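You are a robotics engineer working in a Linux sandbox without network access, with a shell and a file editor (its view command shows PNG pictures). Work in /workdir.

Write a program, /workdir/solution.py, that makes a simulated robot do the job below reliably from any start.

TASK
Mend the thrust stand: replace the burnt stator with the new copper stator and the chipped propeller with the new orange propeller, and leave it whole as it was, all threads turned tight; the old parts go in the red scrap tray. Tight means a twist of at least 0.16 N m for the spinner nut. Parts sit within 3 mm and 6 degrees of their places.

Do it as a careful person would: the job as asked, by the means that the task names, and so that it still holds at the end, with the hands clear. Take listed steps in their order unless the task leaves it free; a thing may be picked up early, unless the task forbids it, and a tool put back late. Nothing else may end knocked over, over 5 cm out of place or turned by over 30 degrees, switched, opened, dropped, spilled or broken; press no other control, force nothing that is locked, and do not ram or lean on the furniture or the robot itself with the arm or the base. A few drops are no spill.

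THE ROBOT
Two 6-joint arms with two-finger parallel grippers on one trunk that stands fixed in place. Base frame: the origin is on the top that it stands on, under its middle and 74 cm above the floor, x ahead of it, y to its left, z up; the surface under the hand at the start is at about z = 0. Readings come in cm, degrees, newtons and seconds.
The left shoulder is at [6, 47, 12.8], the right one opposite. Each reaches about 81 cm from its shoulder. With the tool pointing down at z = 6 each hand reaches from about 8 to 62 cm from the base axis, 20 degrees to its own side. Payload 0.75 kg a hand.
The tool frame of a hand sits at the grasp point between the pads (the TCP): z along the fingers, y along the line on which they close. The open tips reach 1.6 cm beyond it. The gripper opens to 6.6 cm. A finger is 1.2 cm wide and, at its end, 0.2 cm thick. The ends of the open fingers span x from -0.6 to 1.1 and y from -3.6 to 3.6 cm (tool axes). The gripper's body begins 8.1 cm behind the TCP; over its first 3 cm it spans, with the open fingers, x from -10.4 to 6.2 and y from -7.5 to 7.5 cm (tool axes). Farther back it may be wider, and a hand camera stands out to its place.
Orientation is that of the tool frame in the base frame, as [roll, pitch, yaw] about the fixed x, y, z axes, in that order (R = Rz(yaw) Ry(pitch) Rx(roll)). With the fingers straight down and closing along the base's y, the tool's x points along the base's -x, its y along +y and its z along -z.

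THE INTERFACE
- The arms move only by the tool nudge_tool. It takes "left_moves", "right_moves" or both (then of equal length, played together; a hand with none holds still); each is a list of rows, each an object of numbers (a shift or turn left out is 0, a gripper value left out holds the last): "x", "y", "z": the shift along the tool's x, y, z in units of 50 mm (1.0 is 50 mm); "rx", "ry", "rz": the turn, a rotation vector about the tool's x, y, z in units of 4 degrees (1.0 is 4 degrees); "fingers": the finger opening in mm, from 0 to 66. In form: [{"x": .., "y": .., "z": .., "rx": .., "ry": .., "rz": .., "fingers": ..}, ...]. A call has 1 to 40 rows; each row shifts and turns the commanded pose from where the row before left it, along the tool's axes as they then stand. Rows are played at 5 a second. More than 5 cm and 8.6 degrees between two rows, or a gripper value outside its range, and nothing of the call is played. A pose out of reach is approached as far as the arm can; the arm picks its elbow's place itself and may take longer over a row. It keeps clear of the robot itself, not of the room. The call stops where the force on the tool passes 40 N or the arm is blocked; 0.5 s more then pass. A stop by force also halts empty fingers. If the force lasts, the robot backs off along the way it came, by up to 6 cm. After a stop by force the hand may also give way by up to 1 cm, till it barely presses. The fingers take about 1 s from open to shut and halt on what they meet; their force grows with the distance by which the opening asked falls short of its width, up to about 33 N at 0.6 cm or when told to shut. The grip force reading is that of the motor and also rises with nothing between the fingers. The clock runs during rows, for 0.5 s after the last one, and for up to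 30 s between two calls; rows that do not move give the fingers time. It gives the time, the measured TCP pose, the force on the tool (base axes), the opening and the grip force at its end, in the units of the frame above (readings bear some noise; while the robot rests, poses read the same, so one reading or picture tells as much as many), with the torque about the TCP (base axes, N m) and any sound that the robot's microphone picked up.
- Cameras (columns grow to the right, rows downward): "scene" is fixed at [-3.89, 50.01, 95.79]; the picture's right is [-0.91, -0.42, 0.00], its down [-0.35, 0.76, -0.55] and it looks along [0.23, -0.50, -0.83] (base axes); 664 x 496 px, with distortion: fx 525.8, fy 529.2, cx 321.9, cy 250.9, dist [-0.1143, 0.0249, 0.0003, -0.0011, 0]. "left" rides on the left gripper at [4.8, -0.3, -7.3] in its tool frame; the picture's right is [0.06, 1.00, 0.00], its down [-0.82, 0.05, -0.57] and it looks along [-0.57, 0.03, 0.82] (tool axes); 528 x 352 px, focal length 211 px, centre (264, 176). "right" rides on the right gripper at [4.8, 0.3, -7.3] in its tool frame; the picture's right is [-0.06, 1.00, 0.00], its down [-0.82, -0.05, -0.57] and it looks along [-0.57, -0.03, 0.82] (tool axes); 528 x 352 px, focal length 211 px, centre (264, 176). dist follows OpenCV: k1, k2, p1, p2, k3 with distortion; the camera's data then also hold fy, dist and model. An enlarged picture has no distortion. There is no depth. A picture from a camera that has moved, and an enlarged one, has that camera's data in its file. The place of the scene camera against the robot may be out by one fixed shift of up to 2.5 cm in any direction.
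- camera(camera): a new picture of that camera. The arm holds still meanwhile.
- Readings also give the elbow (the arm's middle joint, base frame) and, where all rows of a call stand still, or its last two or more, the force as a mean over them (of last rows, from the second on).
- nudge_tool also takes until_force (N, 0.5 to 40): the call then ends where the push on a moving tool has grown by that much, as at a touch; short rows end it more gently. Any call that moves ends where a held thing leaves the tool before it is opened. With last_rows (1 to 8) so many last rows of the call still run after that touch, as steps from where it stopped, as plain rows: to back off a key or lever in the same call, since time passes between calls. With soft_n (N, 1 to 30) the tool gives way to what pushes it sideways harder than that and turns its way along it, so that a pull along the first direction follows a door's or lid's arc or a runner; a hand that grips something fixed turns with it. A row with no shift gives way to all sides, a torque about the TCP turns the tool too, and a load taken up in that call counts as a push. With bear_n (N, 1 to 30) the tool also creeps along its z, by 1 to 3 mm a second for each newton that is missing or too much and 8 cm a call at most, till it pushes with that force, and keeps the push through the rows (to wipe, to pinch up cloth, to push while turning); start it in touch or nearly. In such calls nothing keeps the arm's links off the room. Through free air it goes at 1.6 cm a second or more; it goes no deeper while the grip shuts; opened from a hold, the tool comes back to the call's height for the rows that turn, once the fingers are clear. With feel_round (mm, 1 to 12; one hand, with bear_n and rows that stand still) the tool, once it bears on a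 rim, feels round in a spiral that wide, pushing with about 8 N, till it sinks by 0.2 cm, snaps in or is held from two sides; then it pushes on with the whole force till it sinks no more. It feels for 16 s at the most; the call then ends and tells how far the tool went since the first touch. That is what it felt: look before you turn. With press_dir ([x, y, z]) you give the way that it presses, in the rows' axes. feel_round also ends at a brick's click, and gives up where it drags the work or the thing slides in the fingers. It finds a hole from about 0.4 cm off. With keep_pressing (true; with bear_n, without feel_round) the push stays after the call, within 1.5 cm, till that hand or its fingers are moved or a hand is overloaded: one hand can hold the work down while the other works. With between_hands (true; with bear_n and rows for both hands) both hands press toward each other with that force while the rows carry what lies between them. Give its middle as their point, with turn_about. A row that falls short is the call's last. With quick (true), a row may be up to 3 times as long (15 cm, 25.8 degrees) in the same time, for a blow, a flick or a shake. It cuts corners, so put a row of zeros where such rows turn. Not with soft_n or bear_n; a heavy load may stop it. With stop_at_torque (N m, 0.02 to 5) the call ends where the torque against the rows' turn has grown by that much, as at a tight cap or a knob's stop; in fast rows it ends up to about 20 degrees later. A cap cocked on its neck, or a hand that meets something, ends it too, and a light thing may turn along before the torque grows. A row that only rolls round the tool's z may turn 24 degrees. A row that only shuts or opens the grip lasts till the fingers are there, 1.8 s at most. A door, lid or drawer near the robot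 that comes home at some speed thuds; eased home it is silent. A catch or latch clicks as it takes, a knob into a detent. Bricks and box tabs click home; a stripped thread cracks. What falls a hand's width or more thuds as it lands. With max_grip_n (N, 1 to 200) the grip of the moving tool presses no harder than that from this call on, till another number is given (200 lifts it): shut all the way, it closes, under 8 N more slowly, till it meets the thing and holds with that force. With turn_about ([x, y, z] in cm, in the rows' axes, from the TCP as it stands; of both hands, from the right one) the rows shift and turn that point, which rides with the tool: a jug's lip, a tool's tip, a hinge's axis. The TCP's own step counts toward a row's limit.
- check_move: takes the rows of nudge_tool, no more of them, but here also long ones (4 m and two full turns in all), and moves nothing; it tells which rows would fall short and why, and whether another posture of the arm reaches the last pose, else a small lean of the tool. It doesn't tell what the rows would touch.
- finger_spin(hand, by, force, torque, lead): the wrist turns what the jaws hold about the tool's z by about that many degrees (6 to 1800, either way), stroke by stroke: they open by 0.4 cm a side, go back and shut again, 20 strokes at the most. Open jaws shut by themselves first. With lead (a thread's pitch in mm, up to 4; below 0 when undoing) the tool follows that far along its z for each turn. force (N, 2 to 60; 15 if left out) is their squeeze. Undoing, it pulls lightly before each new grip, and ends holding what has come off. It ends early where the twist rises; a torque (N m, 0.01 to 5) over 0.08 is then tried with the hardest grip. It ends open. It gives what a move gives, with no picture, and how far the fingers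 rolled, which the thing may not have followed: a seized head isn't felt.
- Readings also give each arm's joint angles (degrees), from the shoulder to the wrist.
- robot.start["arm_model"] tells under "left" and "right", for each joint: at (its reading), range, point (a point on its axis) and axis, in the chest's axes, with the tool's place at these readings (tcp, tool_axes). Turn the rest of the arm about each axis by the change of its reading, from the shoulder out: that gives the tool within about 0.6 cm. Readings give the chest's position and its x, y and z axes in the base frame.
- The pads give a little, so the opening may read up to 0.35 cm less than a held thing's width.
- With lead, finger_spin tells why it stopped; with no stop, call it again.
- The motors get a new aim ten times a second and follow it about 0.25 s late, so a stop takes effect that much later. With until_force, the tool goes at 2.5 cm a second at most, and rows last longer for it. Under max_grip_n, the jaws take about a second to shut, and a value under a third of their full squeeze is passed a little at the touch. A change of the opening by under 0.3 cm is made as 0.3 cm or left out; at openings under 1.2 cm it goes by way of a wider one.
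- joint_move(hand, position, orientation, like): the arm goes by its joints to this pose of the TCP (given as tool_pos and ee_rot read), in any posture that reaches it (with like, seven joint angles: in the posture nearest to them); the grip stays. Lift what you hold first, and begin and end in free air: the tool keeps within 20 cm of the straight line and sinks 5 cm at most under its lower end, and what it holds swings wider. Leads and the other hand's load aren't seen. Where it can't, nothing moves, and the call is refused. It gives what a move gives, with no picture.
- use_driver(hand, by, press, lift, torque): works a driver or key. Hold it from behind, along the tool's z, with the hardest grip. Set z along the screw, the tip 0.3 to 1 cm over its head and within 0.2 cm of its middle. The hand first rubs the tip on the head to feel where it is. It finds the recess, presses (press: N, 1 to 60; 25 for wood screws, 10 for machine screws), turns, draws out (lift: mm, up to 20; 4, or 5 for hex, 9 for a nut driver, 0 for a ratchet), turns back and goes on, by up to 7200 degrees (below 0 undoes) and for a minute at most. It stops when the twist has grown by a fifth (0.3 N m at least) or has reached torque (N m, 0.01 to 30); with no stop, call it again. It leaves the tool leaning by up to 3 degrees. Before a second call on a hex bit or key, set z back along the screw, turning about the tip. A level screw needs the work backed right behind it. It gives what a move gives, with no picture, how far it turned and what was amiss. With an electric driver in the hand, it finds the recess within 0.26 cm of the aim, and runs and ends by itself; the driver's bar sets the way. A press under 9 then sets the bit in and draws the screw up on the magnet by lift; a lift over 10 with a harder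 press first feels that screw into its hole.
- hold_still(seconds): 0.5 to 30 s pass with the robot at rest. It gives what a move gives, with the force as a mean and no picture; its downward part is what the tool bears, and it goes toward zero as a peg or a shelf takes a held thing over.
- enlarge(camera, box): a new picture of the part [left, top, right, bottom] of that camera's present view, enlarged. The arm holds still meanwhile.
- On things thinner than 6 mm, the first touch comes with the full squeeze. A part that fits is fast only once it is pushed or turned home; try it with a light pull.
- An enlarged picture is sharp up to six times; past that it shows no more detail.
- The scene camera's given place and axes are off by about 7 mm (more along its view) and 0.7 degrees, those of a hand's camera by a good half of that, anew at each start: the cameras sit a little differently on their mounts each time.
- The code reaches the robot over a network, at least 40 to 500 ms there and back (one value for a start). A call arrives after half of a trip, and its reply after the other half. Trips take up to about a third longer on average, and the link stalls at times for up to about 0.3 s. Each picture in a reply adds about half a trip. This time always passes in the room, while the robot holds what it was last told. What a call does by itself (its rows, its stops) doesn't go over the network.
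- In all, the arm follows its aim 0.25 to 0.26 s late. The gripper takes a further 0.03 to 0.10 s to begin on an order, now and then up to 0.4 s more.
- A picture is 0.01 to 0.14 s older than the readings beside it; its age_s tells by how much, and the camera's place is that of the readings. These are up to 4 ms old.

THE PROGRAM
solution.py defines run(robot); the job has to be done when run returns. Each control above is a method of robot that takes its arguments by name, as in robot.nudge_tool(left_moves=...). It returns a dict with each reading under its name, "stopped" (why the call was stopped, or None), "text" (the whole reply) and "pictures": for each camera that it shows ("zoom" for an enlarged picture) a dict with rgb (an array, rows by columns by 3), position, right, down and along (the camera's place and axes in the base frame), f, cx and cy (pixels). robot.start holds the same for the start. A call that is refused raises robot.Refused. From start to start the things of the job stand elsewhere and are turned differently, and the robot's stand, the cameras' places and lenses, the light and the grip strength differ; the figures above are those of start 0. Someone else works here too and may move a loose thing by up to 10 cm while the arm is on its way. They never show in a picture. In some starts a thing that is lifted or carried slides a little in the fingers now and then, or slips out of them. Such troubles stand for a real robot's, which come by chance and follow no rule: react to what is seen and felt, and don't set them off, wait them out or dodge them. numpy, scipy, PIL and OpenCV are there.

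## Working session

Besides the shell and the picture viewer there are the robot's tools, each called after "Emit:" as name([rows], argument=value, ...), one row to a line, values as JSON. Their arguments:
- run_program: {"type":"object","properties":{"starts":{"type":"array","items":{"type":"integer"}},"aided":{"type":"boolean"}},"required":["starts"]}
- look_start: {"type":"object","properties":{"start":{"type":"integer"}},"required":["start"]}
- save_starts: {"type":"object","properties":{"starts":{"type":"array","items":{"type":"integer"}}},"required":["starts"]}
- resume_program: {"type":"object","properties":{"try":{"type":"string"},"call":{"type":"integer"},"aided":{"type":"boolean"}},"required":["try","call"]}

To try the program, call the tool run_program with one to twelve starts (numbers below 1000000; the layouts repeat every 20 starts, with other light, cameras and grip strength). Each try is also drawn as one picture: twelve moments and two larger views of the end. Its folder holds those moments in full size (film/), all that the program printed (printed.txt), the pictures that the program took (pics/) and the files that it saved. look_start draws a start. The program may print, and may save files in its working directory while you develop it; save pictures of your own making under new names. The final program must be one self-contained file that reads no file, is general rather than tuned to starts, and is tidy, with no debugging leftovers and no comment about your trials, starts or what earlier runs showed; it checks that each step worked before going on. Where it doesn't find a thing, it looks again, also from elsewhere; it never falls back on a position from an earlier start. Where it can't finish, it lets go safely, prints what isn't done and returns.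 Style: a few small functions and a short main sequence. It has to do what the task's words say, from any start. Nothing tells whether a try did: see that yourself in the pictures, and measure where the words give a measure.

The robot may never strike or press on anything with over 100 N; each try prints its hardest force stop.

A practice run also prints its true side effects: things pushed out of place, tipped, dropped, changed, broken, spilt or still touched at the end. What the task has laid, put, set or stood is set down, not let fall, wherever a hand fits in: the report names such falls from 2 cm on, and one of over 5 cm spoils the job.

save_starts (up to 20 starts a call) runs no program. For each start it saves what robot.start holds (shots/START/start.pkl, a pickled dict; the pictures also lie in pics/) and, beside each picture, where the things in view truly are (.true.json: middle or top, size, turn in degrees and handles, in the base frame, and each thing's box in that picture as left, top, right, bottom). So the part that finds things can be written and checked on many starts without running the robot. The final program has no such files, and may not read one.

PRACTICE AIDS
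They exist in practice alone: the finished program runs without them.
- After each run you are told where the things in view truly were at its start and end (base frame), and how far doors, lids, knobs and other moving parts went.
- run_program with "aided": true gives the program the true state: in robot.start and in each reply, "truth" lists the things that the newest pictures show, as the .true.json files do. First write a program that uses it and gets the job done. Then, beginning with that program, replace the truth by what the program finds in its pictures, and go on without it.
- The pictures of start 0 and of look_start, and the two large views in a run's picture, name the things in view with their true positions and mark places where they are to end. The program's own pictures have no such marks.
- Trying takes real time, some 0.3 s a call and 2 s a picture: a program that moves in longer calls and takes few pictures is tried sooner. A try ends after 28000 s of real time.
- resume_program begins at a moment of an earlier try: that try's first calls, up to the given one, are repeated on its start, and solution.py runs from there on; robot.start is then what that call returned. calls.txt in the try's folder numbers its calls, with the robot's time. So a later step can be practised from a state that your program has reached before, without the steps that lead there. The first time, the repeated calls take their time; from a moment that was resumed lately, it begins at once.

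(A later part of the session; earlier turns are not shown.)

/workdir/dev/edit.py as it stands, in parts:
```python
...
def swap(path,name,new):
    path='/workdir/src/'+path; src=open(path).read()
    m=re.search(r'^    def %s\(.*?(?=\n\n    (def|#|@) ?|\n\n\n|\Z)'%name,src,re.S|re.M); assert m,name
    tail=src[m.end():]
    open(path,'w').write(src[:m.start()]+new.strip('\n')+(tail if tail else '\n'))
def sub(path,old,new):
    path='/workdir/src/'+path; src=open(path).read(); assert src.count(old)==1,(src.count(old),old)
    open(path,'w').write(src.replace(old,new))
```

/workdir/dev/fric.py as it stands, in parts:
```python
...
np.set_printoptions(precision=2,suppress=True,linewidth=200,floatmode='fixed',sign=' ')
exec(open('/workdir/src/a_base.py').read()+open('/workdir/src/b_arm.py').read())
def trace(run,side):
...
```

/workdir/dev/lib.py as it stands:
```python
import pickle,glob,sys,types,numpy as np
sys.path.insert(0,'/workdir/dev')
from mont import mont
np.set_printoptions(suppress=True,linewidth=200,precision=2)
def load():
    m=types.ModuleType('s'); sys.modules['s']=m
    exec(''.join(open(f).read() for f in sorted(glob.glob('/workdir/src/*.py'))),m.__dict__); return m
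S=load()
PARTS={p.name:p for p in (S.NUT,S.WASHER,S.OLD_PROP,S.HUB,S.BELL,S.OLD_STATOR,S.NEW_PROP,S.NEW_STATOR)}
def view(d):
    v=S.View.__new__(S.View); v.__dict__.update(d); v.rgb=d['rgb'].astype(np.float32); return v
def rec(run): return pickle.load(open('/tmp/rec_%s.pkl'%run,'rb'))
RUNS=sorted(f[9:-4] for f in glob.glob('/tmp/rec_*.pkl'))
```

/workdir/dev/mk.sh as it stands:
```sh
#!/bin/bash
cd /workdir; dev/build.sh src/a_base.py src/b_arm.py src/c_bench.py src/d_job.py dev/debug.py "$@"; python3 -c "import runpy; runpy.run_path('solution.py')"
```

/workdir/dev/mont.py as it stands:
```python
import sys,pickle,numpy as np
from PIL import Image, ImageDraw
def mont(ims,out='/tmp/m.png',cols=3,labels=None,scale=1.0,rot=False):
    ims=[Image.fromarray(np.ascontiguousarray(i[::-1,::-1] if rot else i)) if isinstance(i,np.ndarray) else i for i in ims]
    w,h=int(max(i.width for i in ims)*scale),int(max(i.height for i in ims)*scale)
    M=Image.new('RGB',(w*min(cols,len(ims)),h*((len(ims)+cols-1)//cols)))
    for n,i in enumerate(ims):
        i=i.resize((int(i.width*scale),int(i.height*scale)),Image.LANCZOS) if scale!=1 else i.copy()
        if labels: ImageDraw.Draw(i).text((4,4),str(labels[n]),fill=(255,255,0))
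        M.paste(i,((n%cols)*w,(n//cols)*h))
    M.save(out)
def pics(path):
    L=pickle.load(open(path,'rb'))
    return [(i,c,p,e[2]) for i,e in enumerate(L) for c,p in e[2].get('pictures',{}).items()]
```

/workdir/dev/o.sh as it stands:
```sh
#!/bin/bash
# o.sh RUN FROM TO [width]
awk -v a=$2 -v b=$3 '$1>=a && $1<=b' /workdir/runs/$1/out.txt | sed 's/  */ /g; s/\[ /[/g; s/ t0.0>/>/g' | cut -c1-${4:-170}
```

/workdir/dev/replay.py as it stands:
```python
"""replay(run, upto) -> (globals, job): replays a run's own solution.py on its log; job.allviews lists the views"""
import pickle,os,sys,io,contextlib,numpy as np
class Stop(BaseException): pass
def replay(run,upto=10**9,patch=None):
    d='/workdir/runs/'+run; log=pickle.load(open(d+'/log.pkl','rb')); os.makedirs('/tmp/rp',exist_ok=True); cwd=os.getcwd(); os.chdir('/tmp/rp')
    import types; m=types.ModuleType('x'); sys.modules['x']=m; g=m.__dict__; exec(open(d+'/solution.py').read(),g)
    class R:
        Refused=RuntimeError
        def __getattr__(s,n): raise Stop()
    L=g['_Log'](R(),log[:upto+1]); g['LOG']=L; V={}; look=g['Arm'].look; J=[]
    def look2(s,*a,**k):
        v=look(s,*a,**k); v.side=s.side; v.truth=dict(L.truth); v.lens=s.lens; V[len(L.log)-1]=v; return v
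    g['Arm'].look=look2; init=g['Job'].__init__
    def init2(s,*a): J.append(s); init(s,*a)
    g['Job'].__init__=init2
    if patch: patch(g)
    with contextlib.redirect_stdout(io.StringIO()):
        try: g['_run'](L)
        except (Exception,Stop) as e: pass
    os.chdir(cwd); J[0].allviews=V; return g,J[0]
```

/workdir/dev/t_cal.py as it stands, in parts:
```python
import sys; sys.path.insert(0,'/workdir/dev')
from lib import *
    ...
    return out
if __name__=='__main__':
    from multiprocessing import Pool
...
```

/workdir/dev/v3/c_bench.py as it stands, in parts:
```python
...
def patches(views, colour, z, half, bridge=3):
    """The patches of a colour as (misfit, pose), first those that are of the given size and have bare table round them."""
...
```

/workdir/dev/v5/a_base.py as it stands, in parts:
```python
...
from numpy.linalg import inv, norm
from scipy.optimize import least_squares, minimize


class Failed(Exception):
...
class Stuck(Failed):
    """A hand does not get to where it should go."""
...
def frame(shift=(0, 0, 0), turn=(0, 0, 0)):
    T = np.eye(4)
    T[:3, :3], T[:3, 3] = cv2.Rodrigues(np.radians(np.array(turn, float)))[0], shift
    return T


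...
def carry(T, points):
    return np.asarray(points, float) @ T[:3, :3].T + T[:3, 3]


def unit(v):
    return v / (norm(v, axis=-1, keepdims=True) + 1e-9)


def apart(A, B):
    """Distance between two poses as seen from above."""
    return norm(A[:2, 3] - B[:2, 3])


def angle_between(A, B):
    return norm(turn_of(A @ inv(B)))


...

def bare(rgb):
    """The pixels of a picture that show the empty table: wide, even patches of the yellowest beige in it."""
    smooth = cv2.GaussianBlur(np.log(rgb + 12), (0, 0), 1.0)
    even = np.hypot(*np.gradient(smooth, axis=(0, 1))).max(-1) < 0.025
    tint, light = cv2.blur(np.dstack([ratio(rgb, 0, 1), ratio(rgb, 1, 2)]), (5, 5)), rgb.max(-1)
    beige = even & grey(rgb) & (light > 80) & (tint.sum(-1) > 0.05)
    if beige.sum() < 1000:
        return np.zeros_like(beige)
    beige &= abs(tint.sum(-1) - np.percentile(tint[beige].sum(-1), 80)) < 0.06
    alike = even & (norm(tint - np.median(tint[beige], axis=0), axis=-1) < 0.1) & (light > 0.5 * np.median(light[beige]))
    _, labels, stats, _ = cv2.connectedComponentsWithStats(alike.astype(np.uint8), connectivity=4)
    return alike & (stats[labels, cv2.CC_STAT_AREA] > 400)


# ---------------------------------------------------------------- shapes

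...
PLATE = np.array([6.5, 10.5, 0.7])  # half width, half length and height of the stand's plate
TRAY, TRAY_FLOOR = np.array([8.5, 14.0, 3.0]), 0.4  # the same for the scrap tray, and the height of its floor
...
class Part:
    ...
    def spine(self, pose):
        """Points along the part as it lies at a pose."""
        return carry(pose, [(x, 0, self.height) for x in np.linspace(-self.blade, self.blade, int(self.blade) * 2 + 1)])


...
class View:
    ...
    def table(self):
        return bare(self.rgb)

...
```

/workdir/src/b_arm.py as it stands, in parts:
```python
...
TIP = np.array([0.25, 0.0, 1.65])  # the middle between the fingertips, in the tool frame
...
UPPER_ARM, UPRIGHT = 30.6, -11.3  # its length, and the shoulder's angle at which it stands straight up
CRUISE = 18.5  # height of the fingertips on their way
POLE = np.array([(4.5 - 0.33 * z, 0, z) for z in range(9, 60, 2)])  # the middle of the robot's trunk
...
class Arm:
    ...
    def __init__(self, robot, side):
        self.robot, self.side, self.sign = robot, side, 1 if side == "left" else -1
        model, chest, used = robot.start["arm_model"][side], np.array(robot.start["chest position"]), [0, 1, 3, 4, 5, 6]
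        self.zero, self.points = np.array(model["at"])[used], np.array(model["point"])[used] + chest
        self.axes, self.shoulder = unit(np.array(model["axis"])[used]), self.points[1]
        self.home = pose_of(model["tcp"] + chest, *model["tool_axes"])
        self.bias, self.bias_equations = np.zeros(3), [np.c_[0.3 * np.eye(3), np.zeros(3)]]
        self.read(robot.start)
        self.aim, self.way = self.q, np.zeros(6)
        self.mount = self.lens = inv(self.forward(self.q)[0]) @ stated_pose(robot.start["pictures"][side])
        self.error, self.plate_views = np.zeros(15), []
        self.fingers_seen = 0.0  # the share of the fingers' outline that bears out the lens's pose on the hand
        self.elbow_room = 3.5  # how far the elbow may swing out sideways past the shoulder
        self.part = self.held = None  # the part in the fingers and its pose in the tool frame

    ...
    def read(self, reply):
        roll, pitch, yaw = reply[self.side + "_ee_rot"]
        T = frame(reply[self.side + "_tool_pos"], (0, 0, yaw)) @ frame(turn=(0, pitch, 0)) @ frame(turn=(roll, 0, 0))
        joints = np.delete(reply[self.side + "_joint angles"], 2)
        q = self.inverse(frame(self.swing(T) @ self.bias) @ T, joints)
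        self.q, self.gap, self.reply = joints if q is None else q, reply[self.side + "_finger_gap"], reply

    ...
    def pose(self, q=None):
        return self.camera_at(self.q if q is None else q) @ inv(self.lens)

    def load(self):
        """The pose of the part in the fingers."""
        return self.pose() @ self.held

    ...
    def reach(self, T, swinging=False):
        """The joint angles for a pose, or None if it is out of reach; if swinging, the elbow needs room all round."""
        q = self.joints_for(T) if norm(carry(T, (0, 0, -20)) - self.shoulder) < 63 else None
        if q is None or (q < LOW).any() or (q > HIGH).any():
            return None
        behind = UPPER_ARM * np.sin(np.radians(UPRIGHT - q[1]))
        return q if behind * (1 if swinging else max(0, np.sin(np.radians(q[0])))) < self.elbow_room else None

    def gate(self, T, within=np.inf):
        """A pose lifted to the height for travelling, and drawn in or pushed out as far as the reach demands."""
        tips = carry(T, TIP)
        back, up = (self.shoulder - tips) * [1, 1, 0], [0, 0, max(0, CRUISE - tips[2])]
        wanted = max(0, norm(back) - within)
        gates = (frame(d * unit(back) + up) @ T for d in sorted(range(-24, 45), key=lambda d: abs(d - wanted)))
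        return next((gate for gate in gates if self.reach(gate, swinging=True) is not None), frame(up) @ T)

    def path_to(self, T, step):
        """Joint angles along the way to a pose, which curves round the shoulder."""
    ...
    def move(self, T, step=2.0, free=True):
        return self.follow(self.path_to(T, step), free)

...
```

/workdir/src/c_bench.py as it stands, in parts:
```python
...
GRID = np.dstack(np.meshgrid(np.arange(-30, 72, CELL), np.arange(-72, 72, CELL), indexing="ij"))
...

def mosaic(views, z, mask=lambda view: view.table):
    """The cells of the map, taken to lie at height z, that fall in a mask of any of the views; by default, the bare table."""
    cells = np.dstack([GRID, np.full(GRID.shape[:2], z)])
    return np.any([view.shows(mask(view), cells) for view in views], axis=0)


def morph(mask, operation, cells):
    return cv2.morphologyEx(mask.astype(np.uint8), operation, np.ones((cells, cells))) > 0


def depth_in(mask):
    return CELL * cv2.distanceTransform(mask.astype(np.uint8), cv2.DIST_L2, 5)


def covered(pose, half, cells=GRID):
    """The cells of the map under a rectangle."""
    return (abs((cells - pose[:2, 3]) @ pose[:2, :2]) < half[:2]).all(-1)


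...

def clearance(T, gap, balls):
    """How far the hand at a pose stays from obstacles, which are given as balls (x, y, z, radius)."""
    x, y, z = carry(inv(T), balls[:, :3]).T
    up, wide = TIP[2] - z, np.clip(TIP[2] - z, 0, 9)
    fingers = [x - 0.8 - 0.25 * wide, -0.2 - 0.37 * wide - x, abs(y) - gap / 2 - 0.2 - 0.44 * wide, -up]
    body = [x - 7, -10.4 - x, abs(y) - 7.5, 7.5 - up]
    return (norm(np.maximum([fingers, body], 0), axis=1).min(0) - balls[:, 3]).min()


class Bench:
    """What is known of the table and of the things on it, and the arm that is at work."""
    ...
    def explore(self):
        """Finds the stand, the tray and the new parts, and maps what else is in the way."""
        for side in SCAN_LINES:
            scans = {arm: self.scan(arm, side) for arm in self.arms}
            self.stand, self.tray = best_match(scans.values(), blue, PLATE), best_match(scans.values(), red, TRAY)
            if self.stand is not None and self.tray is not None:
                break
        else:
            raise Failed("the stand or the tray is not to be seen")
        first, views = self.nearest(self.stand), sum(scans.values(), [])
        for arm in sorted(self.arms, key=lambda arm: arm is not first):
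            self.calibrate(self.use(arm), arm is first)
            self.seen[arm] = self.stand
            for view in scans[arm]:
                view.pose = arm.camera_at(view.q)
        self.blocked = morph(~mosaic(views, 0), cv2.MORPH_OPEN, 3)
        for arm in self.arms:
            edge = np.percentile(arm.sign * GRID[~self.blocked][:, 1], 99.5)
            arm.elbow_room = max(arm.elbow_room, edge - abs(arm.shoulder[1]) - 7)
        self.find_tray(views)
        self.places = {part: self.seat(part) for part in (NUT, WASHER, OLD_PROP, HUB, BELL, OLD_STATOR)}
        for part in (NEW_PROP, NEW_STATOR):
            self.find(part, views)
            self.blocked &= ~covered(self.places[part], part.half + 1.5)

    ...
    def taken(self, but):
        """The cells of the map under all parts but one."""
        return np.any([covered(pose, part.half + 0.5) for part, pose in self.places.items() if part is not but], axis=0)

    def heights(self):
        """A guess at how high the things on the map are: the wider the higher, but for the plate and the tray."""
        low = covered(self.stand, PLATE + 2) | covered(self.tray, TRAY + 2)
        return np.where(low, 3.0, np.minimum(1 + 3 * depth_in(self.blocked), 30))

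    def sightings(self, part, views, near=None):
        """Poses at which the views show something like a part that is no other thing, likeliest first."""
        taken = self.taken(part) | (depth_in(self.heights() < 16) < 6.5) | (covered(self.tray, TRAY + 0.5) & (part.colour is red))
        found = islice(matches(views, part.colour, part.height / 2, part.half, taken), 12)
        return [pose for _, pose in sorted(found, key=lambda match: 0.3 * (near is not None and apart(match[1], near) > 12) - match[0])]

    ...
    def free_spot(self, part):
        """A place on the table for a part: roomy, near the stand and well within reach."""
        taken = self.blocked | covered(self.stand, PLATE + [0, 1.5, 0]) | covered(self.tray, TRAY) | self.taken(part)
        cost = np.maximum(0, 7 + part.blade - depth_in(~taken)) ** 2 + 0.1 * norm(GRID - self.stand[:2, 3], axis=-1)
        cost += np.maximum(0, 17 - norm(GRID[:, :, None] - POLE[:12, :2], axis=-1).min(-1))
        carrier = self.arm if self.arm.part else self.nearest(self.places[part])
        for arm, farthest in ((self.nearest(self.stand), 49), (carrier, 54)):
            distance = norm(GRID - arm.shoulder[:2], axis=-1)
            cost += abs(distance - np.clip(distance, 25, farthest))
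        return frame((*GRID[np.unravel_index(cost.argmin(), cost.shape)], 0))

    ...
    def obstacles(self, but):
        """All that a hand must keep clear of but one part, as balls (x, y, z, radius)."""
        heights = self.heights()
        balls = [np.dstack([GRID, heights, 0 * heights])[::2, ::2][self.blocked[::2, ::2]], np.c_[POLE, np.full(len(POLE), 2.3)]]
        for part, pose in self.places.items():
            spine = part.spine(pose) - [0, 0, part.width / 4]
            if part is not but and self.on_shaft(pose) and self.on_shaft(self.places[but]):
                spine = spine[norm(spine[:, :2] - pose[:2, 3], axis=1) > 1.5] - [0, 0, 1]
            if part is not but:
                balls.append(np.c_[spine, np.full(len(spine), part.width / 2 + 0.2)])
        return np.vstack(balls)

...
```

View /tmp/m.png

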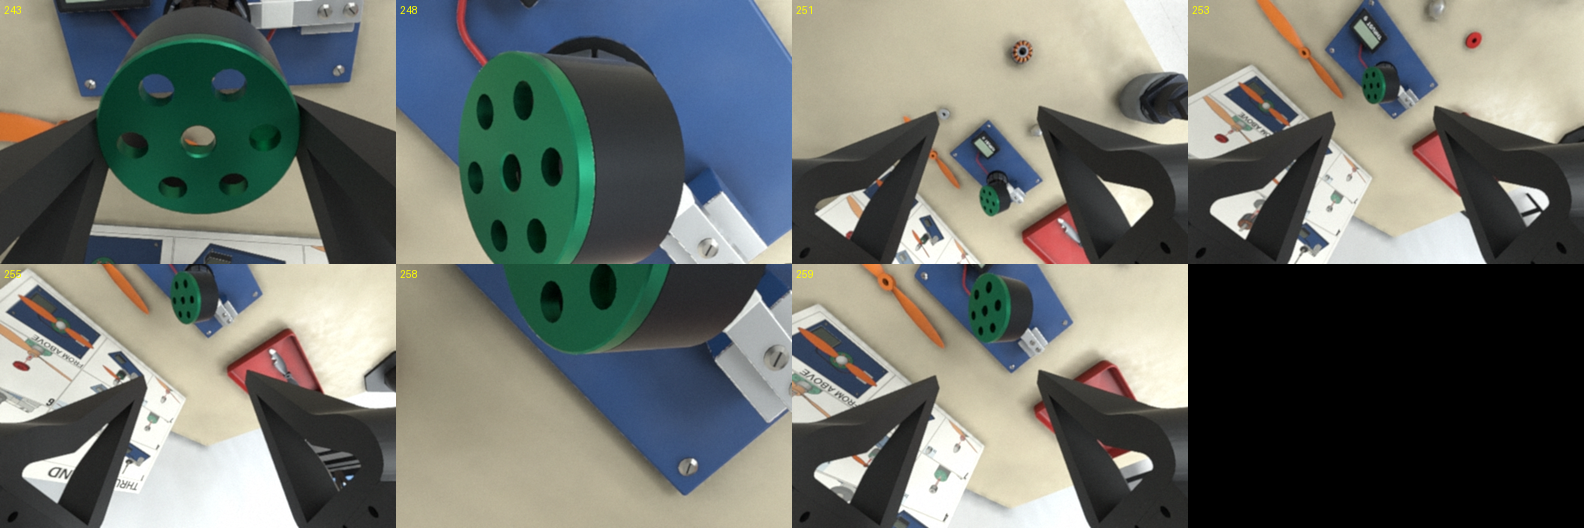

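```bash
cd /workdir; dev/o.sh 020_start141 245 266 200; dev/o.sh 020_start140 238 256 200;  dev/o.sh 020_start140 300 330 200; python3 - <<'E'
import pickle
for run,a,b in (('020_start141',254,264),('020_start140',248,255),('020_start147',241,246)):
    L=pickle.load(open('/workdir/runs/%s/log.pkl'%run,'rb'))
    for i in range(a,b):
        n,k,r=L[i]; t=[t for t in r.get('truth') or [] if t['name']=='motor bell' and 'centre' in t]
        print(i,n,len(k.get('right_moves',[])),[r.get('right_'+x) for x in ('tool_pos','ee_rot','force','finger_gap','grip_force')] if n=='nudge_tool' else '',r.get('time_s'),[(x['centre'],x['tilt']) for x in t],r.get('sound'))
E
```

```text
 247 sight_shaft motor bell -> True score 0.55 d [-0.07 0.00 0.01]
 251 settle <[34.45 -3.17 10.06] 179.9> -> None miss [0.02 -0.01 0.01] tilt 0.5 F [-1.4, -2.0, 1.7]
 252 shut_on motor bell -> None at <[34.81 -3.21 8.38] 179.7 t0.5> gap 5.12 F [4.6, 6.7, 11.2] M -0.01
 254 inspect motor bell <[34.94 -3.21 15.05] 0.0 t0.7> 0.700 0.900 3.000 -> <[34.83 -3.22 15.01] 1.1 t0.5> score 0.74 truth [35.20 -3.00 15.05] yaw -90.0 tilt 0
 254 > set_down free_spot t=
 254 free_spot motor bell -> <[16.00 -11.00 0.00] 0.0> 
 257 still_free <[16.00 -11.00 0.00] 0.0> -> True 
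 260 inspect motor bell <[16.10 -10.83 4.27] -0.2 t0.3> 0.700 0.900 3.000 -> None score 0.03 truth [14.10 -4.90 0.05] yaw -90.0 tilt 0
 261 inspect motor bell <[16.10 -10.82 4.09] 0.4 t0.1> 1.400 0.900 3.000 -> None score 0.08 truth [14.10 -4.90 0.05] yaw -90.0 tilt 0
 262 ! settle Lost('the motor bell has slipped from the fingers')
 262 ! set_down Lost('the motor bell has slipped from the fingers')
 262 > find_again motor bell t=560.8
 241 sight_shaft motor bell -> True score 0.56 d [0.02 -0.05 -0.00]
 243 settle <[31.51 -8.22 10.05] -0.3> -> None miss [0.01 -0.03 0.00] tilt 0.4 F [1.1, 1.4, 3.3]
 244 shut_on motor bell -> None at <[31.23 -8.30 8.32] -0.1 t0.1> gap 5.13 F [-2.0, -1.0, 5.7] M 0.0
 246 inspect motor bell <[31.31 -8.31 14.61] -0.5 t1.0> 0.700 0.900 3.000 -> <[31.36 -8.35 14.60] -1.4 t1.0> score 0.74 truth [30.00 -8.10 14.75] yaw -90.0 tilt 1
 246 > set_down free_spot t=
 246 free_spot motor bell -> <[6.50 -16.50 0.00] 0.0> 
 249 still_free <[6.50 -16.50 0.00] 0.0> -> True 
 252 inspect motor bell <[6.36 -16.57 3.89] 0.2 t0.2> 0.700 0.900 3.000 -> <[6.34 -16.52 3.84] 0.5 t0.2> score 0.76 truth [5.20 -16.50 3.75] yaw -89.0 tilt 0
 253 ! settle Lost('the motor bell has slipped from the fingers')
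 253 ! set_down Lost('the motor bell has slipped from the fingers')
 253 > find_again motor bell t=428.7
 304 sight_shaft burnt stator -> True score 0.55 d [-0.15 0.07 0.04]
 314 settle <[31.09 -7.30 9.29] 89.7 t20.0> -> None miss [-0.01 -0.07 0.02] tilt 0.3 F [2.9, -6.0, 1.2]
 315 shut_on burnt stator -> None at <[31.04 -8.16 7.82] 89.6 t20.0> gap 4.09 F [4.7, -8.9, 5.3] M -0.07
 316 > find_again burnt stator t=524.7
 321 inspect burnt stator <[31.09 -8.10 6.64] -0.3> 0.500 0.500 -> <[31.12 -7.97 6.65] -0.3> score 0.55 truth [30.00 -8.00 6.60] yaw -91.0 tilt 0
 321 confirm_on_shaft burnt stator -> True 
 321 plan burnt stator <[42.00 26.00 0.40] 90.0> (left, right) -> (left, <[-0.16 0.29 2.82] -60.0 t20.0>) 
 325 sight_shaft burnt stator -> True score 0.48 d [-0.20 0.30 0.03]
254 enlarge 0  None [([35.2, -3.0, 16.7], 0)] None
255 nudge_tool 2 [[34.88, -2.87, 20.16], [-179.0, -0.3, 0.8], [-9.7, -13.5, -7.3], 5.12, 32.6] 549.7 [([35.2, -3.0, 18.6], 0)] None
256 nudge_tool 12 [[13.02, -10.53, 20.08], [-179.2, -0.6, -0.1], [2.6, 7.8, 1.6], 5.12, 33.2] 553.2 [([13.4, -10.7, 18.5], 1)] None
257 camera 0  None [([13.3, -10.8, 18.4], 1)] None
258 nudge_tool 2 [[15.73, -10.75, 20.43], [-179.1, 0.4, -0.7], [-1.4, -7.0, -4.9], 5.12, 32.8] 555.5 [([16.1, -11.0, 18.8], 0)] None
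259 nudge_tool 7 [[16.11, -10.42, 7.68], [-178.9, 0.4, -0.6], [-0.1, 1.9, 3.5], 5.18, 0.0] 557.9 [([16.2, -9.8, 3.5], 1)] None
260 enlarge 0  None [([14.1, -4.9, 1.7], 0)] None
261 enlarge 0  None [([14.1, -4.9, 1.7], 0)] None
262 nudge_tool 8 [[16.12, -10.46, 7.48], [-179.2, 0.4, -0.1], [-1.0, -0.2, 2.8], 0.0, 16.9] 560.8 [([14.1, -4.9, 1.7], 0)] None
263 nudge_tool 2 [[16.16, -10.46, 7.46], [-179.2, 0.2, -0.2], [1.0, -0.7, -0.6], 6.61, 0.0] 562.9 [([14.1, -4.9, 1.7], 0)] None
248 nudge_tool 12 [[9.3, -17.29, 20.42], [-177.9, -1.3, -180.0], [2.3, 6.5, 1.5], 5.13, 33.5] 423.5 [([8.3, -16.3, 18.5], 0)] None
249 camera 0  None [([8.2, -16.3, 18.5], 0)] None
250 nudge_tool 2 [[6.31, -17.39, 20.34], [-177.9, -1.3, -179.7], [0.5, 7.0, 2.4], 5.13, 33.0] 424.6 [([5.2, -16.4, 18.4], 0)] None
251 nudge_tool 7 [[6.22, -17.4, 7.33], [-177.7, -1.4, 179.9], [0.2, 0.8, 2.3], 5.13, 33.0] 426.6 [([5.2, -16.5, 5.4], 0)] None
252 enlarge 0  None [([5.2, -16.5, 5.4], 0)] None
253 nudge_tool 7 [[6.32, -17.13, 5.24], [-178.2, -1.3, 179.3], [1.0, 3.1, 5.1], 0.0, 17.0] 428.7 [([4.7, -14.0, 1.7], 0)] None
254 nudge_tool 2 [[6.3, -17.1, 5.23], [-178.4, -1.3, 179.4], [0.7, 2.4, 0.7], 6.61, 0.0] 430.8 [([4.7, -14.0, 1.7], 0)] None
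241 nudge_tool 2 [[36.16, -9.03, 9.88], [-174.4, -1.0, -177.0], [4.3, 5.6, 0.4], 5.13, 32.8] 413.5 [([35.0, -8.0, 8.5], 0)] None
242 nudge_tool 17 [[36.1, -9.04, 18.39], [-174.3, -1.0, -177.8], [-0.9, -0.8, -4.6], 5.13, 32.9] 417.6 [([34.9, -8.1, 17.0], 0)] None
243 enlarge 0  None [([34.9, -8.1, 17.1], 0)] None
244 nudge_tool 1 [[36.14, -9.0, 20.58], [-174.6, -0.7, -177.9], [4.1, 6.6, 4.5], 0.0, 16.9] 419.6 [([35.5, -8.4, 12.1], 51)] None
245 nudge_tool 2 [[36.13, -8.97, 20.56], [-174.6, -0.8, -177.9], [-1.4, -2.3, -1.5], 6.6, 0.1] 421.5 [([35.5, -8.4, 12.1], 51)] None
```

```bash
cd /workdir; python3 - <<'E'
import sys; sys.path.insert(0,'dev')
from edit import *
sub('b_arm.py','CRUISE = 18.5  # height of the fingertips on their way','CRUISE, OVER = 18.5, 31  # heights of the fingertips on their way, and where that passes tall things')
sub('b_arm.py','''        self.part = self.held = None''','''        self.tall = np.empty((0, 2))  # points of the table on which tall things stand
        self.part = self.held = None''')
swap('b_arm.py','gate','''    def gate(self, T, within=np.inf, height=CRUISE):
        """A pose lifted to the height for travelling, and drawn in or pushed out as far as the reach demands."""
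        tips = carry(T, TIP)
        back, up = (self.shoulder - tips) * [1, 1, 0], [0, 0, max(0, height - tips[2])]
        wanted = max(0, norm(back) - within)
        gates = (frame(d * unit(back) + up) @ T for d in sorted(range(-24, 45), key=lambda d: abs(d - wanted)))
        return next((gate for gate in gates if self.reach(gate, swinging=True) is not None), frame(up) @ T)
''')
swap('b_arm.py','travel','''    def brushes(self, T):
        """Whether the fingers or their load would pass close by a tall thing on the way to a pose."""
        points = np.vstack([TIP, (0, -4, -6), (0, 4, -6), *(self.part.spine(self.held) if self.part else [])])
        swept = np.vstack([carry(self.pose(q), points) for q in self.path_to(T, 2.0)])
        return cdist(swept[swept[:, 2] < OVER - 2, :2], self.tall).min(initial=np.inf) < 4

    def go_to(self, T):
        if norm((self.pose() - T)[:3, 3]) > 0.7 or angle_between(self.pose(), T) > 3:
            if not (self.move(T) or norm((self.pose() - T)[:3, 3]) < 2.5 or self.move(T)):
                raise Stuck("the %s hand is stopped on its way" % self.side)

    def travel(self, T):
        """Goes up, across and down to a pose; near the trunk it draws in, and near tall things it keeps high."""
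        if apart(self.pose(), T) > 1.5 or angle_between(self.pose(), T) > 10:
            start, end = self.gate(self.pose()), self.gate(T)
            far = apart(start, end) > 8 or angle_between(start, end) > 30
            by_trunk = norm(np.linspace(start[:2, 3], end[:2, 3], 21) - POLE[5, :2], axis=1).min() < 18
            self.go_to(start)
            for stop in [self.gate(start, 29), self.gate(end, 29), end] if far and by_trunk else [end]:
                if far and self.brushes(stop):
                    self.go_to(self.gate(self.pose(), height=OVER))
                    self.go_to(self.gate(stop, height=OVER))
                self.go_to(stop)
        self.go_to(T)
''')
sub('a_base.py','from scipy.optimize import least_squares, minimize\n','from scipy.optimize import least_squares, minimize\nfrom scipy.spatial.distance import cdist\n')
sub('c_bench.py','''            arm.elbow_room = max(arm.elbow_room, edge - abs(arm.shoulder[1]) - 7)
''','''            arm.elbow_room = max(arm.elbow_room, edge - abs(arm.shoulder[1]) - 7)
            arm.tall = GRID[::2, ::2][self.tall()[::2, ::2]]
''')
sub('c_bench.py','''    def sightings(self''','''    def tall(self):
        """The cells of the map under tall things and in their shadows."""
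        return depth_in(self.heights() < 16) < 6.5

    def sightings(self''')
sub('c_bench.py','taken = self.taken(part) | (depth_in(self.heights() < 16) < 6.5) | (','taken = self.taken(part) | self.tall() | (')
E
cat > dev/sweep.py <<'E'
"""sweep.py RUN...: least distance of hand and load from the true leaflet along the commanded paths; pickles the maps"""
import sys; sys.path.insert(0,'/workdir/dev')
import pickle,numpy as np
from replay import replay
def leaflet(t):
    a=np.radians(t['yaw']); X=np.array([np.cos(a),np.sin(a),0]); Y=np.array([-np.sin(a),np.cos(a),0]); c=np.array([*t['centre'][:2],0])
    if Y[0]<0: Y=-Y
    return np.array([c+X*u+Y*(-9.65+13.5*s)+[0,0,26.5*s] for u in np.arange(-21,21.1,1) for s in np.linspace(0,1,30)])
def one(run):
    P=[]
    def patch(g):
        f=g['Arm'].follow
        def f2(s,path,*a,**k):
            for q in path: P.append((len(g['LOG'].log),s.pose(q),s.gap,s.part.spine(s.pose(q)@s.held) if s.part and s.held is not None else None,s.side))
            return f(s,path,*a,**k)
        g['Arm'].follow=f2
    g,job=replay(run,patch=patch)
    L=pickle.load(open('/workdir/runs/%s/log.pkl'%run,'rb'))
    t=[t for e in L[:110] for t in e[2].get('truth') or [] if 'leaflet' in t['name'] and 'centre' in t][0]
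    s=[t for e in L[:110] for t in e[2].get('truth') or [] if 'spinner' in t['name'] and 'centre' in t][0]
    pts=leaflet(t)+[*(job.stand[:2,3]-s['centre'][:2]),0]; balls=np.c_[pts,np.zeros(len(pts))]
    R={}
    for n,T,gap,sp,side in P:
        d=g['clearance'](T,gap,balls)
        if sp is not None: d=min(d,np.linalg.norm(sp[:,None]-pts,axis=-1).min()-1)
        R[n]=min(R.get(n,(99,)),(round(float(d),1),n,side[0],T[:3,3].round().tolist()))
    pickle.dump(dict(blocked=job.blocked,stand=job.stand,tray=job.tray,pts=pts,heights=job.heights()),open('/tmp/map_%s.pkl'%run,'wb'))
    return run,sorted(R.values())[:3]
if __name__=='__main__':
    from multiprocessing import Pool
    for r in Pool(2).imap(one,sys.argv[1:]): print(*r,flush=True)
E
time OMP_NUM_THREADS=1 python3 dev/sweep.py 020_start149 020_start144 020_start142 020_start146 019_start124 017_start112 016_start109 016_start104
```

```text
020_start149 [(-0.7, 386, 'r', [41.0, -32.0, 20.0]), (0.0, 78, 'r', [40.0, -44.0, 20.0]), (0.0, 374, 'r', [41.0, -31.0, 20.0])]
020_start144 [(0.9, 336, 'r', [27.0, -30.0, 3.0]), (0.9, 337, 'r', [27.0, -30.0, 3.0]), (0.9, 341, 'r', [27.0, -30.0, 3.0])]
020_start142 [(0.4, 303, 'l', [44.0, 15.0, 20.0]), (2.4, 305, 'l', [42.0, 16.0, 20.0]), (6.4, 501, 'r', [27.0, -30.0, 3.0])]
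020_start146 [(2.0, 301, 'r', [51.0, -29.0, 3.0]), (2.0, 302, 'r', [51.0, -29.0, 3.0]), (2.1, 300, 'r', [51.0, -29.0, 3.0])]
019_start124 [(1.7, 354, 'r', [28.0, -35.0, 3.0]), (1.8, 286, 'r', [29.0, -35.0, 3.0]), (1.8, 353, 'r', [28.0, -35.0, 3.0])]
017_start112 [(6.7, 315, 'r', [48.0, -6.0, 3.0]), (6.7, 316, 'r', [48.0, -6.0, 3.0]), (6.7, 317, 'r', [48.0, -6.0, 3.0])]multiprocessing.pool.RemoteTraceback: 
"""
Traceback (most recent call last):
  File "/workdir/dev/sweep.py", line 27, in one
    pickle.dump(dict(blocked=job.blocked,stand=job.stand,tray=job.tray,pts=pts,heights=job.heights()),open('/tmp/map_%s.pkl'%run,'wb'))
                                                                                       ^^^^^^^^^^^
AttributeError: 'Job' object has no attribute 'heights'
"""

The above exception was the direct cause of the following exception:

Traceback (most recent call last):
  File "/workdir/dev/sweep.py", line 31, in <module>
    for r in Pool(2).imap(one,sys.argv[1:]): print(*r,flush=True)
             ~~~~~~~~~~~~^^^^^^^^^^^^^^^^^^
AttributeError: 'Job' object has no attribute 'heights'

real	3m30.070s
user	6m45.227s
sys	0m9.213s
```

```bash
cd /workdir; cat > /tmp/t6.py <<'E'
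import sys; sys.path.insert(0,'/workdir/dev')
from lib import *
import cv2
ims=[];labs=[]
for f in sorted(glob.glob('/tmp/map_*.pkl'))[:6]:
    try: d=pickle.load(open(f,'rb'))
    except Exception: continue
    H=d['heights']; tall=S.depth_in(H<16)<6.5
    im=np.dstack([d['blocked']*(80+5*H),d['blocked']*(80+5*H),d['blocked']*(80+5*H)]).astype(np.uint8); im[tall,2]=255
    im=cv2.resize(im,None,fx=2.5,fy=2.5,interpolation=cv2.INTER_NEAREST)
    p=d['pts'].reshape(43,30,3)
    for line,c in ((p[:,0],(0,255,0)),(p[:,-1],(255,0,0)),(p[0],(255,255,0)),(p[-1],(255,255,0))):
        uv=((line[:,:2]-S.GRID[0,0])/S.CELL*2.5)[:,::-1].round().astype(np.int32); cv2.polylines(im,[uv],False,c,1)
    ims.append(im[::-1,::-1][:400].copy()); labs.append(f[9:-4])
mont(ims,labels=labs,cols=2)
E
python3 /tmp/t6.py
```

```text
(no output)
```

View /tmp/m.png

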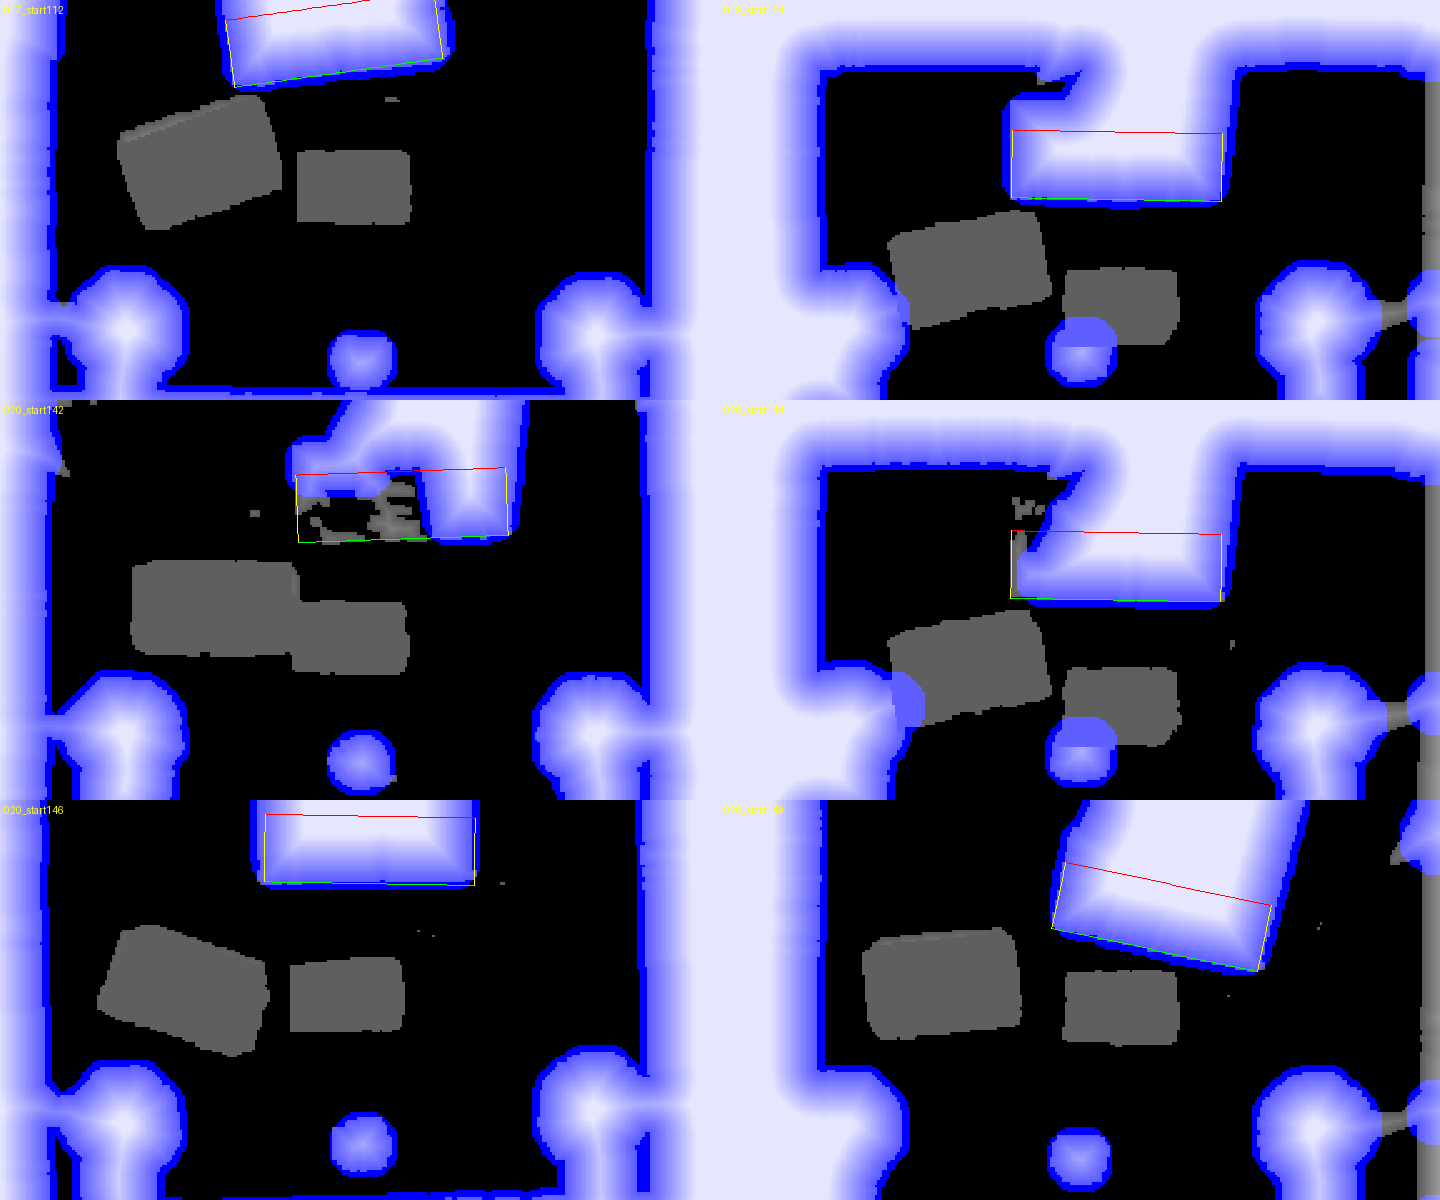

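```bash
cd /workdir; cat > dev/collect_scan.py <<'E'
import sys; sys.path.insert(0,'/workdir/dev')
import pickle,numpy as np
from replay import replay,Stop
from sweep import leaflet
run=sys.argv[1]; out={}
def patch(g):
    def ft(s,views):
        out['views']=[dict(rgb=v.rgb.astype(np.uint8),q=v.q,pose=v.pose,f=v.f,centre=v.centre) for v in views]; out['stand']=s.stand; out['tray']=s.tray
        raise Stop()
    g['Bench'].find_tray=ft
g,job=replay(run,patch=patch)
L=pickle.load(open('/workdir/runs/%s/log.pkl'%run,'rb')); T={}
for e in L[:110]:
    for t in e[2].get('truth') or []:
        if 'centre' in t: T.setdefault(t['name'],t)
if out:
    out['shift']=np.array([*(job.stand[:2,3]-T['spinner nut']['centre'][:2]),0]); out['truth']=T; out['pts']=leaflet(T['thrust stand leaflet'])+out['shift']
    pickle.dump(out,open('/tmp/scan_%s.pkl'%run,'wb'))
E
ls runs | grep -E '^0(17|19|20)' | xargs -P 2 -n1 env OMP_NUM_THREADS=1 python3 dev/collect_scan.py 2>&1 | tail -3; ls /tmp/scan_* | wc -l
cat > /tmp/t7.py <<'E'
import sys; sys.path.insert(0,'/workdir/dev')
from lib import *
d=pickle.load(open('/tmp/scan_%s.pkl'%sys.argv[1],'rb')); ims=[]
for vd in d['views']:
    v=view(vd); im=vd['rgb'].copy(); im[v.table]=im[v.table]*[0.6,1,0.6]; ims.append(im)
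mont(ims,cols=4,scale=0.75,labels=list(range(len(ims))))
E
python3 /tmp/t7.py 020_start142
```

```text
35
```

View /tmp/m.png

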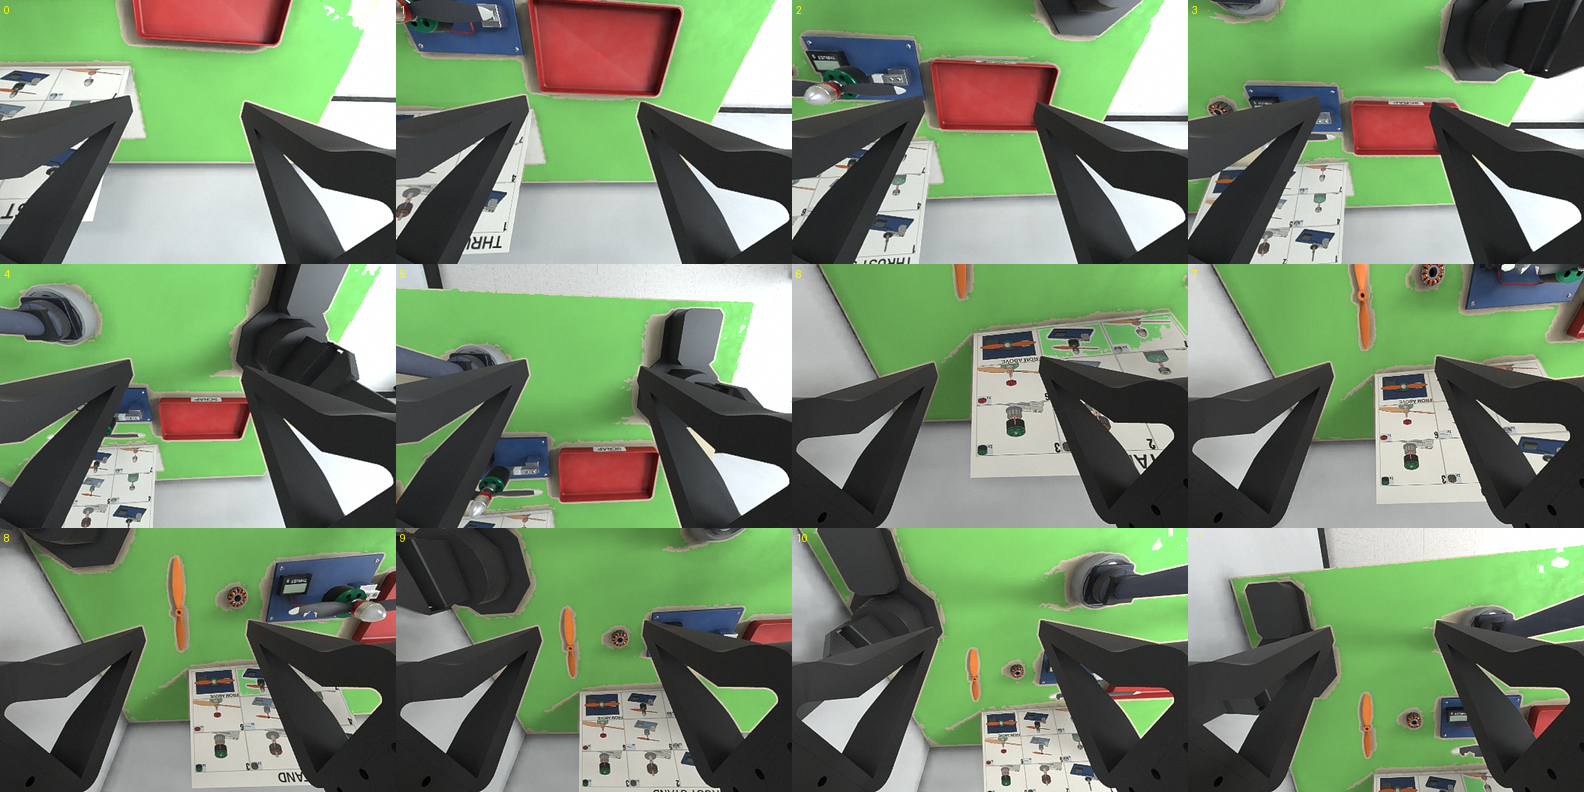

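```bash
cd /workdir; cat > /tmp/t8.py <<'E'
import sys; sys.path.insert(0,'/workdir/dev')
from lib import *
import cv2,inspect
src=open('/workdir/src/a_base.py').read(); src=src[src.index('def bare'):src.index('# ---------------------------------------------------------------- shapes')]
from scipy.spatial.distance import cdist
D={f[10:-4]:pickle.load(open(f,'rb')) for f in sorted(glob.glob('/tmp/scan_*.pkl'))}
for area in (400,1500,3000,5000):
    exec(src.replace('> 400','> %d'%area),S.__dict__); out=[];fr=[];un=[]
    for run,d in D.items():
        B=S.Bench.__new__(S.Bench); B.stand,B.tray=d['stand'],d['tray']; V=[view(v) for v in d['views']]
        B.blocked=S.morph(~S.mosaic(V,0),cv2.MORPH_OPEN,3); tall=B.tall(); p=d['pts']; p=p[(p[:,2]>10)&(p[:,0]<71)]
        out.append(cdist(p[::3,:2],S.GRID[tall]).min(1).max() if len(p) else 0); fr.append((~B.blocked).sum()/4)
        un.append(tall[70:160,50:240].sum()/4)
    print(area,'miss',np.round(out,1).tolist(),'free',np.round(np.mean(fr)),'tall in work area',np.round(un).astype(int).tolist())
E
python3 /tmp/t8.py
```

```text
400 miss [0.3, 0.3, 0.3, 0.3, 0.3, 0.3, 0.3, 0.3, 0.3, 0.3, 0.3, 0.3, 0.3, 0.3, 0.3, 1.0, 0.3, 0.3, 0.3, 0.3, 0.3, 24.9, 0.3, 0.3, 0.3, 0.3, 0.3, 4.9, 0.3, 5.0, 0.3, 0.3, 0.3, 0.4, 0.3] free 6778.0 tall in work area [674, 1268, 421, 294, 340, 436, 444, 301, 327, 286, 723, 644, 350, 431, 323, 439, 458, 1246, 478, 581, 341, 340, 437, 439, 352, 699, 324, 413, 454, 1195, 487, 548, 342, 346, 764]
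1500 miss [0.3, 0.3, 0.3, 0.3, 0.3, 0.3, 0.3, 0.3, 0.3, 0.3, 0.3, 0.3, 0.3, 0.3, 0.3, 0.3, 0.3, 0.3, 0.3, 0.3, 0.3, 10.6, 0.3, 0.3, 0.3, 0.3, 0.3, 2.2, 0.3, 0.3, 0.3, 0.3, 0.3, 0.4, 0.3] free 6752.0 tall in work area [674, 1270, 421, 294, 340, 436, 542, 301, 327, 286, 723, 723, 350, 431, 323, 625, 458, 1247, 478, 644, 341, 340, 437, 439, 352, 699, 324, 538, 454, 1286, 487, 548, 342, 346, 764]
3000 miss [0.3, 0.3, 0.3, 0.3, 0.3, 0.3, 0.3, 0.3, 0.3, 0.3, 0.3, 0.3, 0.3, 0.3, 0.3, 0.3, 0.3, 0.3, 0.3, 0.3, 0.3, 0.3, 0.3, 0.3, 0.3, 0.3, 0.3, 0.3, 0.3, 0.3, 0.3, 0.3, 0.3, 0.4, 0.3] free 6713.0 tall in work area [674, 1270, 421, 294, 340, 436, 542, 301, 327, 286, 723, 723, 350, 431, 323, 625, 458, 1255, 478, 644, 341, 340, 437, 439, 352, 740, 324, 617, 454, 1286, 487, 548, 347, 346, 764]
5000 miss [0.3, 0.3, 0.3, 0.3, 0.3, 0.3, 0.3, 0.3, 0.3, 0.3, 0.3, 0.3, 0.3, 0.3, 0.3, 0.3, 0.3, 0.3, 0.3, 0.3, 0.3, 0.3, 0.3, 0.3, 0.3, 0.3, 0.3, 0.3, 0.3, 0.3, 0.3, 0.3, 0.3, 0.4, 0.3] free 6669.0 tall in work area [674, 1270, 421, 294, 340, 439, 543, 301, 327, 286, 723, 723, 350, 432, 323, 625, 460, 1256, 478, 644, 341, 340, 437, 439, 352, 746, 324, 617, 454, 1286, 487, 548, 347, 346, 764]
```

```bash
cd /workdir; python3 - <<'E'
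import sys; sys.path.insert(0,'dev')
from edit import *
sub('a_base.py','''def bare(rgb):''','''def patches(mask, least):
    """The connected patches of a mask that have at least so many pixels."""
    _, labels, stats, _ = cv2.connectedComponentsWithStats(mask.astype(np.uint8), connectivity=4)
    return mask & (stats[labels, cv2.CC_STAT_AREA] >= least)


def bare(rgb):''')
sub('a_base.py','''    alike = even & (norm(tint - np.median(tint[beige], axis=0), axis=-1) < 0.1) & (light > 0.5 * np.median(light[beige]))
    _, labels, stats, _ = cv2.connectedComponentsWithStats(alike.astype(np.uint8), connectivity=4)
    return alike & (stats[labels, cv2.CC_STAT_AREA] > 400)
''','''    alike = (norm(tint - np.median(tint[beige], axis=0), axis=-1) < 0.1) & (light > 0.5 * np.median(light[beige]))
    return patches(even & alike, 400)
''')
sub('c_bench.py','''def mosaic(views, z, mask=lambda view: view.table):
    """The cells of the map, taken to lie at height z, that fall in a mask of any of the views; by default, the bare table."""''','''def mosaic(views, z, mask=lambda view: patches(view.table, 4000)):
    """The cells of the map, taken to lie at height z, that fall in a mask of any view; by default, the open table."""''')
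swap('c_bench.py','heights','''    def low(self):
        return covered(self.stand, PLATE + 2) | covered(self.tray, TRAY + 2)
''')
swap('c_bench.py','tall','''    def tall(self):
        """The cells of the map under tall things and in their shadows: all that is wide, but for the plate and the tray."""
        return depth_in((depth_in(self.blocked) < 5) | self.low()) < 6.5
''')
sub('c_bench.py','''        heights = self.heights()
''','''        heights = np.where(self.low(), 3, np.minimum(1 + np.where(self.tall(), 8, 3) * depth_in(self.blocked), 30))
''')
sub('c_bench.py','''        cost += np.maximum(0, 17 - norm(GRID[:, :, None] - POLE[:12, :2], axis=-1).min(-1))
''','''        cost += np.maximum(0, 17 - norm(GRID[:, :, None] - POLE[:12, :2], axis=-1).min(-1))
        cost += 0.5 * np.maximum(0, 12 - depth_in(~self.tall()))
''')
E
sed -i 's/heights=job.heights()/heights=0/' dev/sweep.py; dev/o.sh 020_start142 290 325 200
```

```text
 296 sight_shaft motor bell -> True score 0.64 d [0.01 -0.00 0.01]
 298 settle <[24.28 2.22 10.06] 30.0> -> None miss [0.08 -0.01 0.08] tilt 0.3 F [0.1, -1.3, 2.8]
 299 shut_on motor bell -> None at <[24.11 2.09 8.22] 30.1> gap 5.12 F [-0.3, -1.4, 6.6] M -0.01
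 301 inspect motor bell <[24.11 2.12 14.44] -0.2 t1.0> 0.700 0.900 3.000 -> <[24.13 2.05 14.62] 1.0 t1.1> score 0.72 truth [25.00 1.90 14.65] yaw -89.0 tilt 1
 301 > set_down free_spot t=
 301 free_spot motor bell -> <[46.00 19.00 0.00] 0.0> 
 304 still_free <[46.00 19.00 0.00] 0.0> -> False 
 304 free_spot motor bell -> <[-6.00 17.00 0.00] 0.0> 
 306 still_free <[-6.00 17.00 0.00] 0.0> -> True 
 309 inspect motor bell <[-6.03 16.78 4.19] -0.1 t0.3> 0.700 0.900 3.000 -> <[-6.05 16.75 4.14] -0.2 t0.5> score 0.76 truth [-5.10 16.70 4.15] yaw -90.0 tilt 1
 311 settle <[-5.72 17.15 3.21] 29.0 t0.4> 0.200 0.500 -> None miss [0.01 0.01 0.01] tilt 0.3 F [-0.1, -0.9, 10.5]
 314 inspect motor bell <[-6.00 17.00 0.00] 0.0> 1.200 -> <[-5.97 17.00 0.04] 0.4> score 0.79 truth [-5.00 17.00 0.05] yaw -89.0 tilt 0
 314 set_down -> True 
 314 > scrap burnt stator t=
 314 plan burnt stator <[32.00 29.00 0.40] 90.0> (left, right) -> (left, <[0.25 0.00 2.65] -0.0>) 
 321 sight_shaft burnt stator -> True score 0.59 d [-0.05 -0.00 0.04]
```

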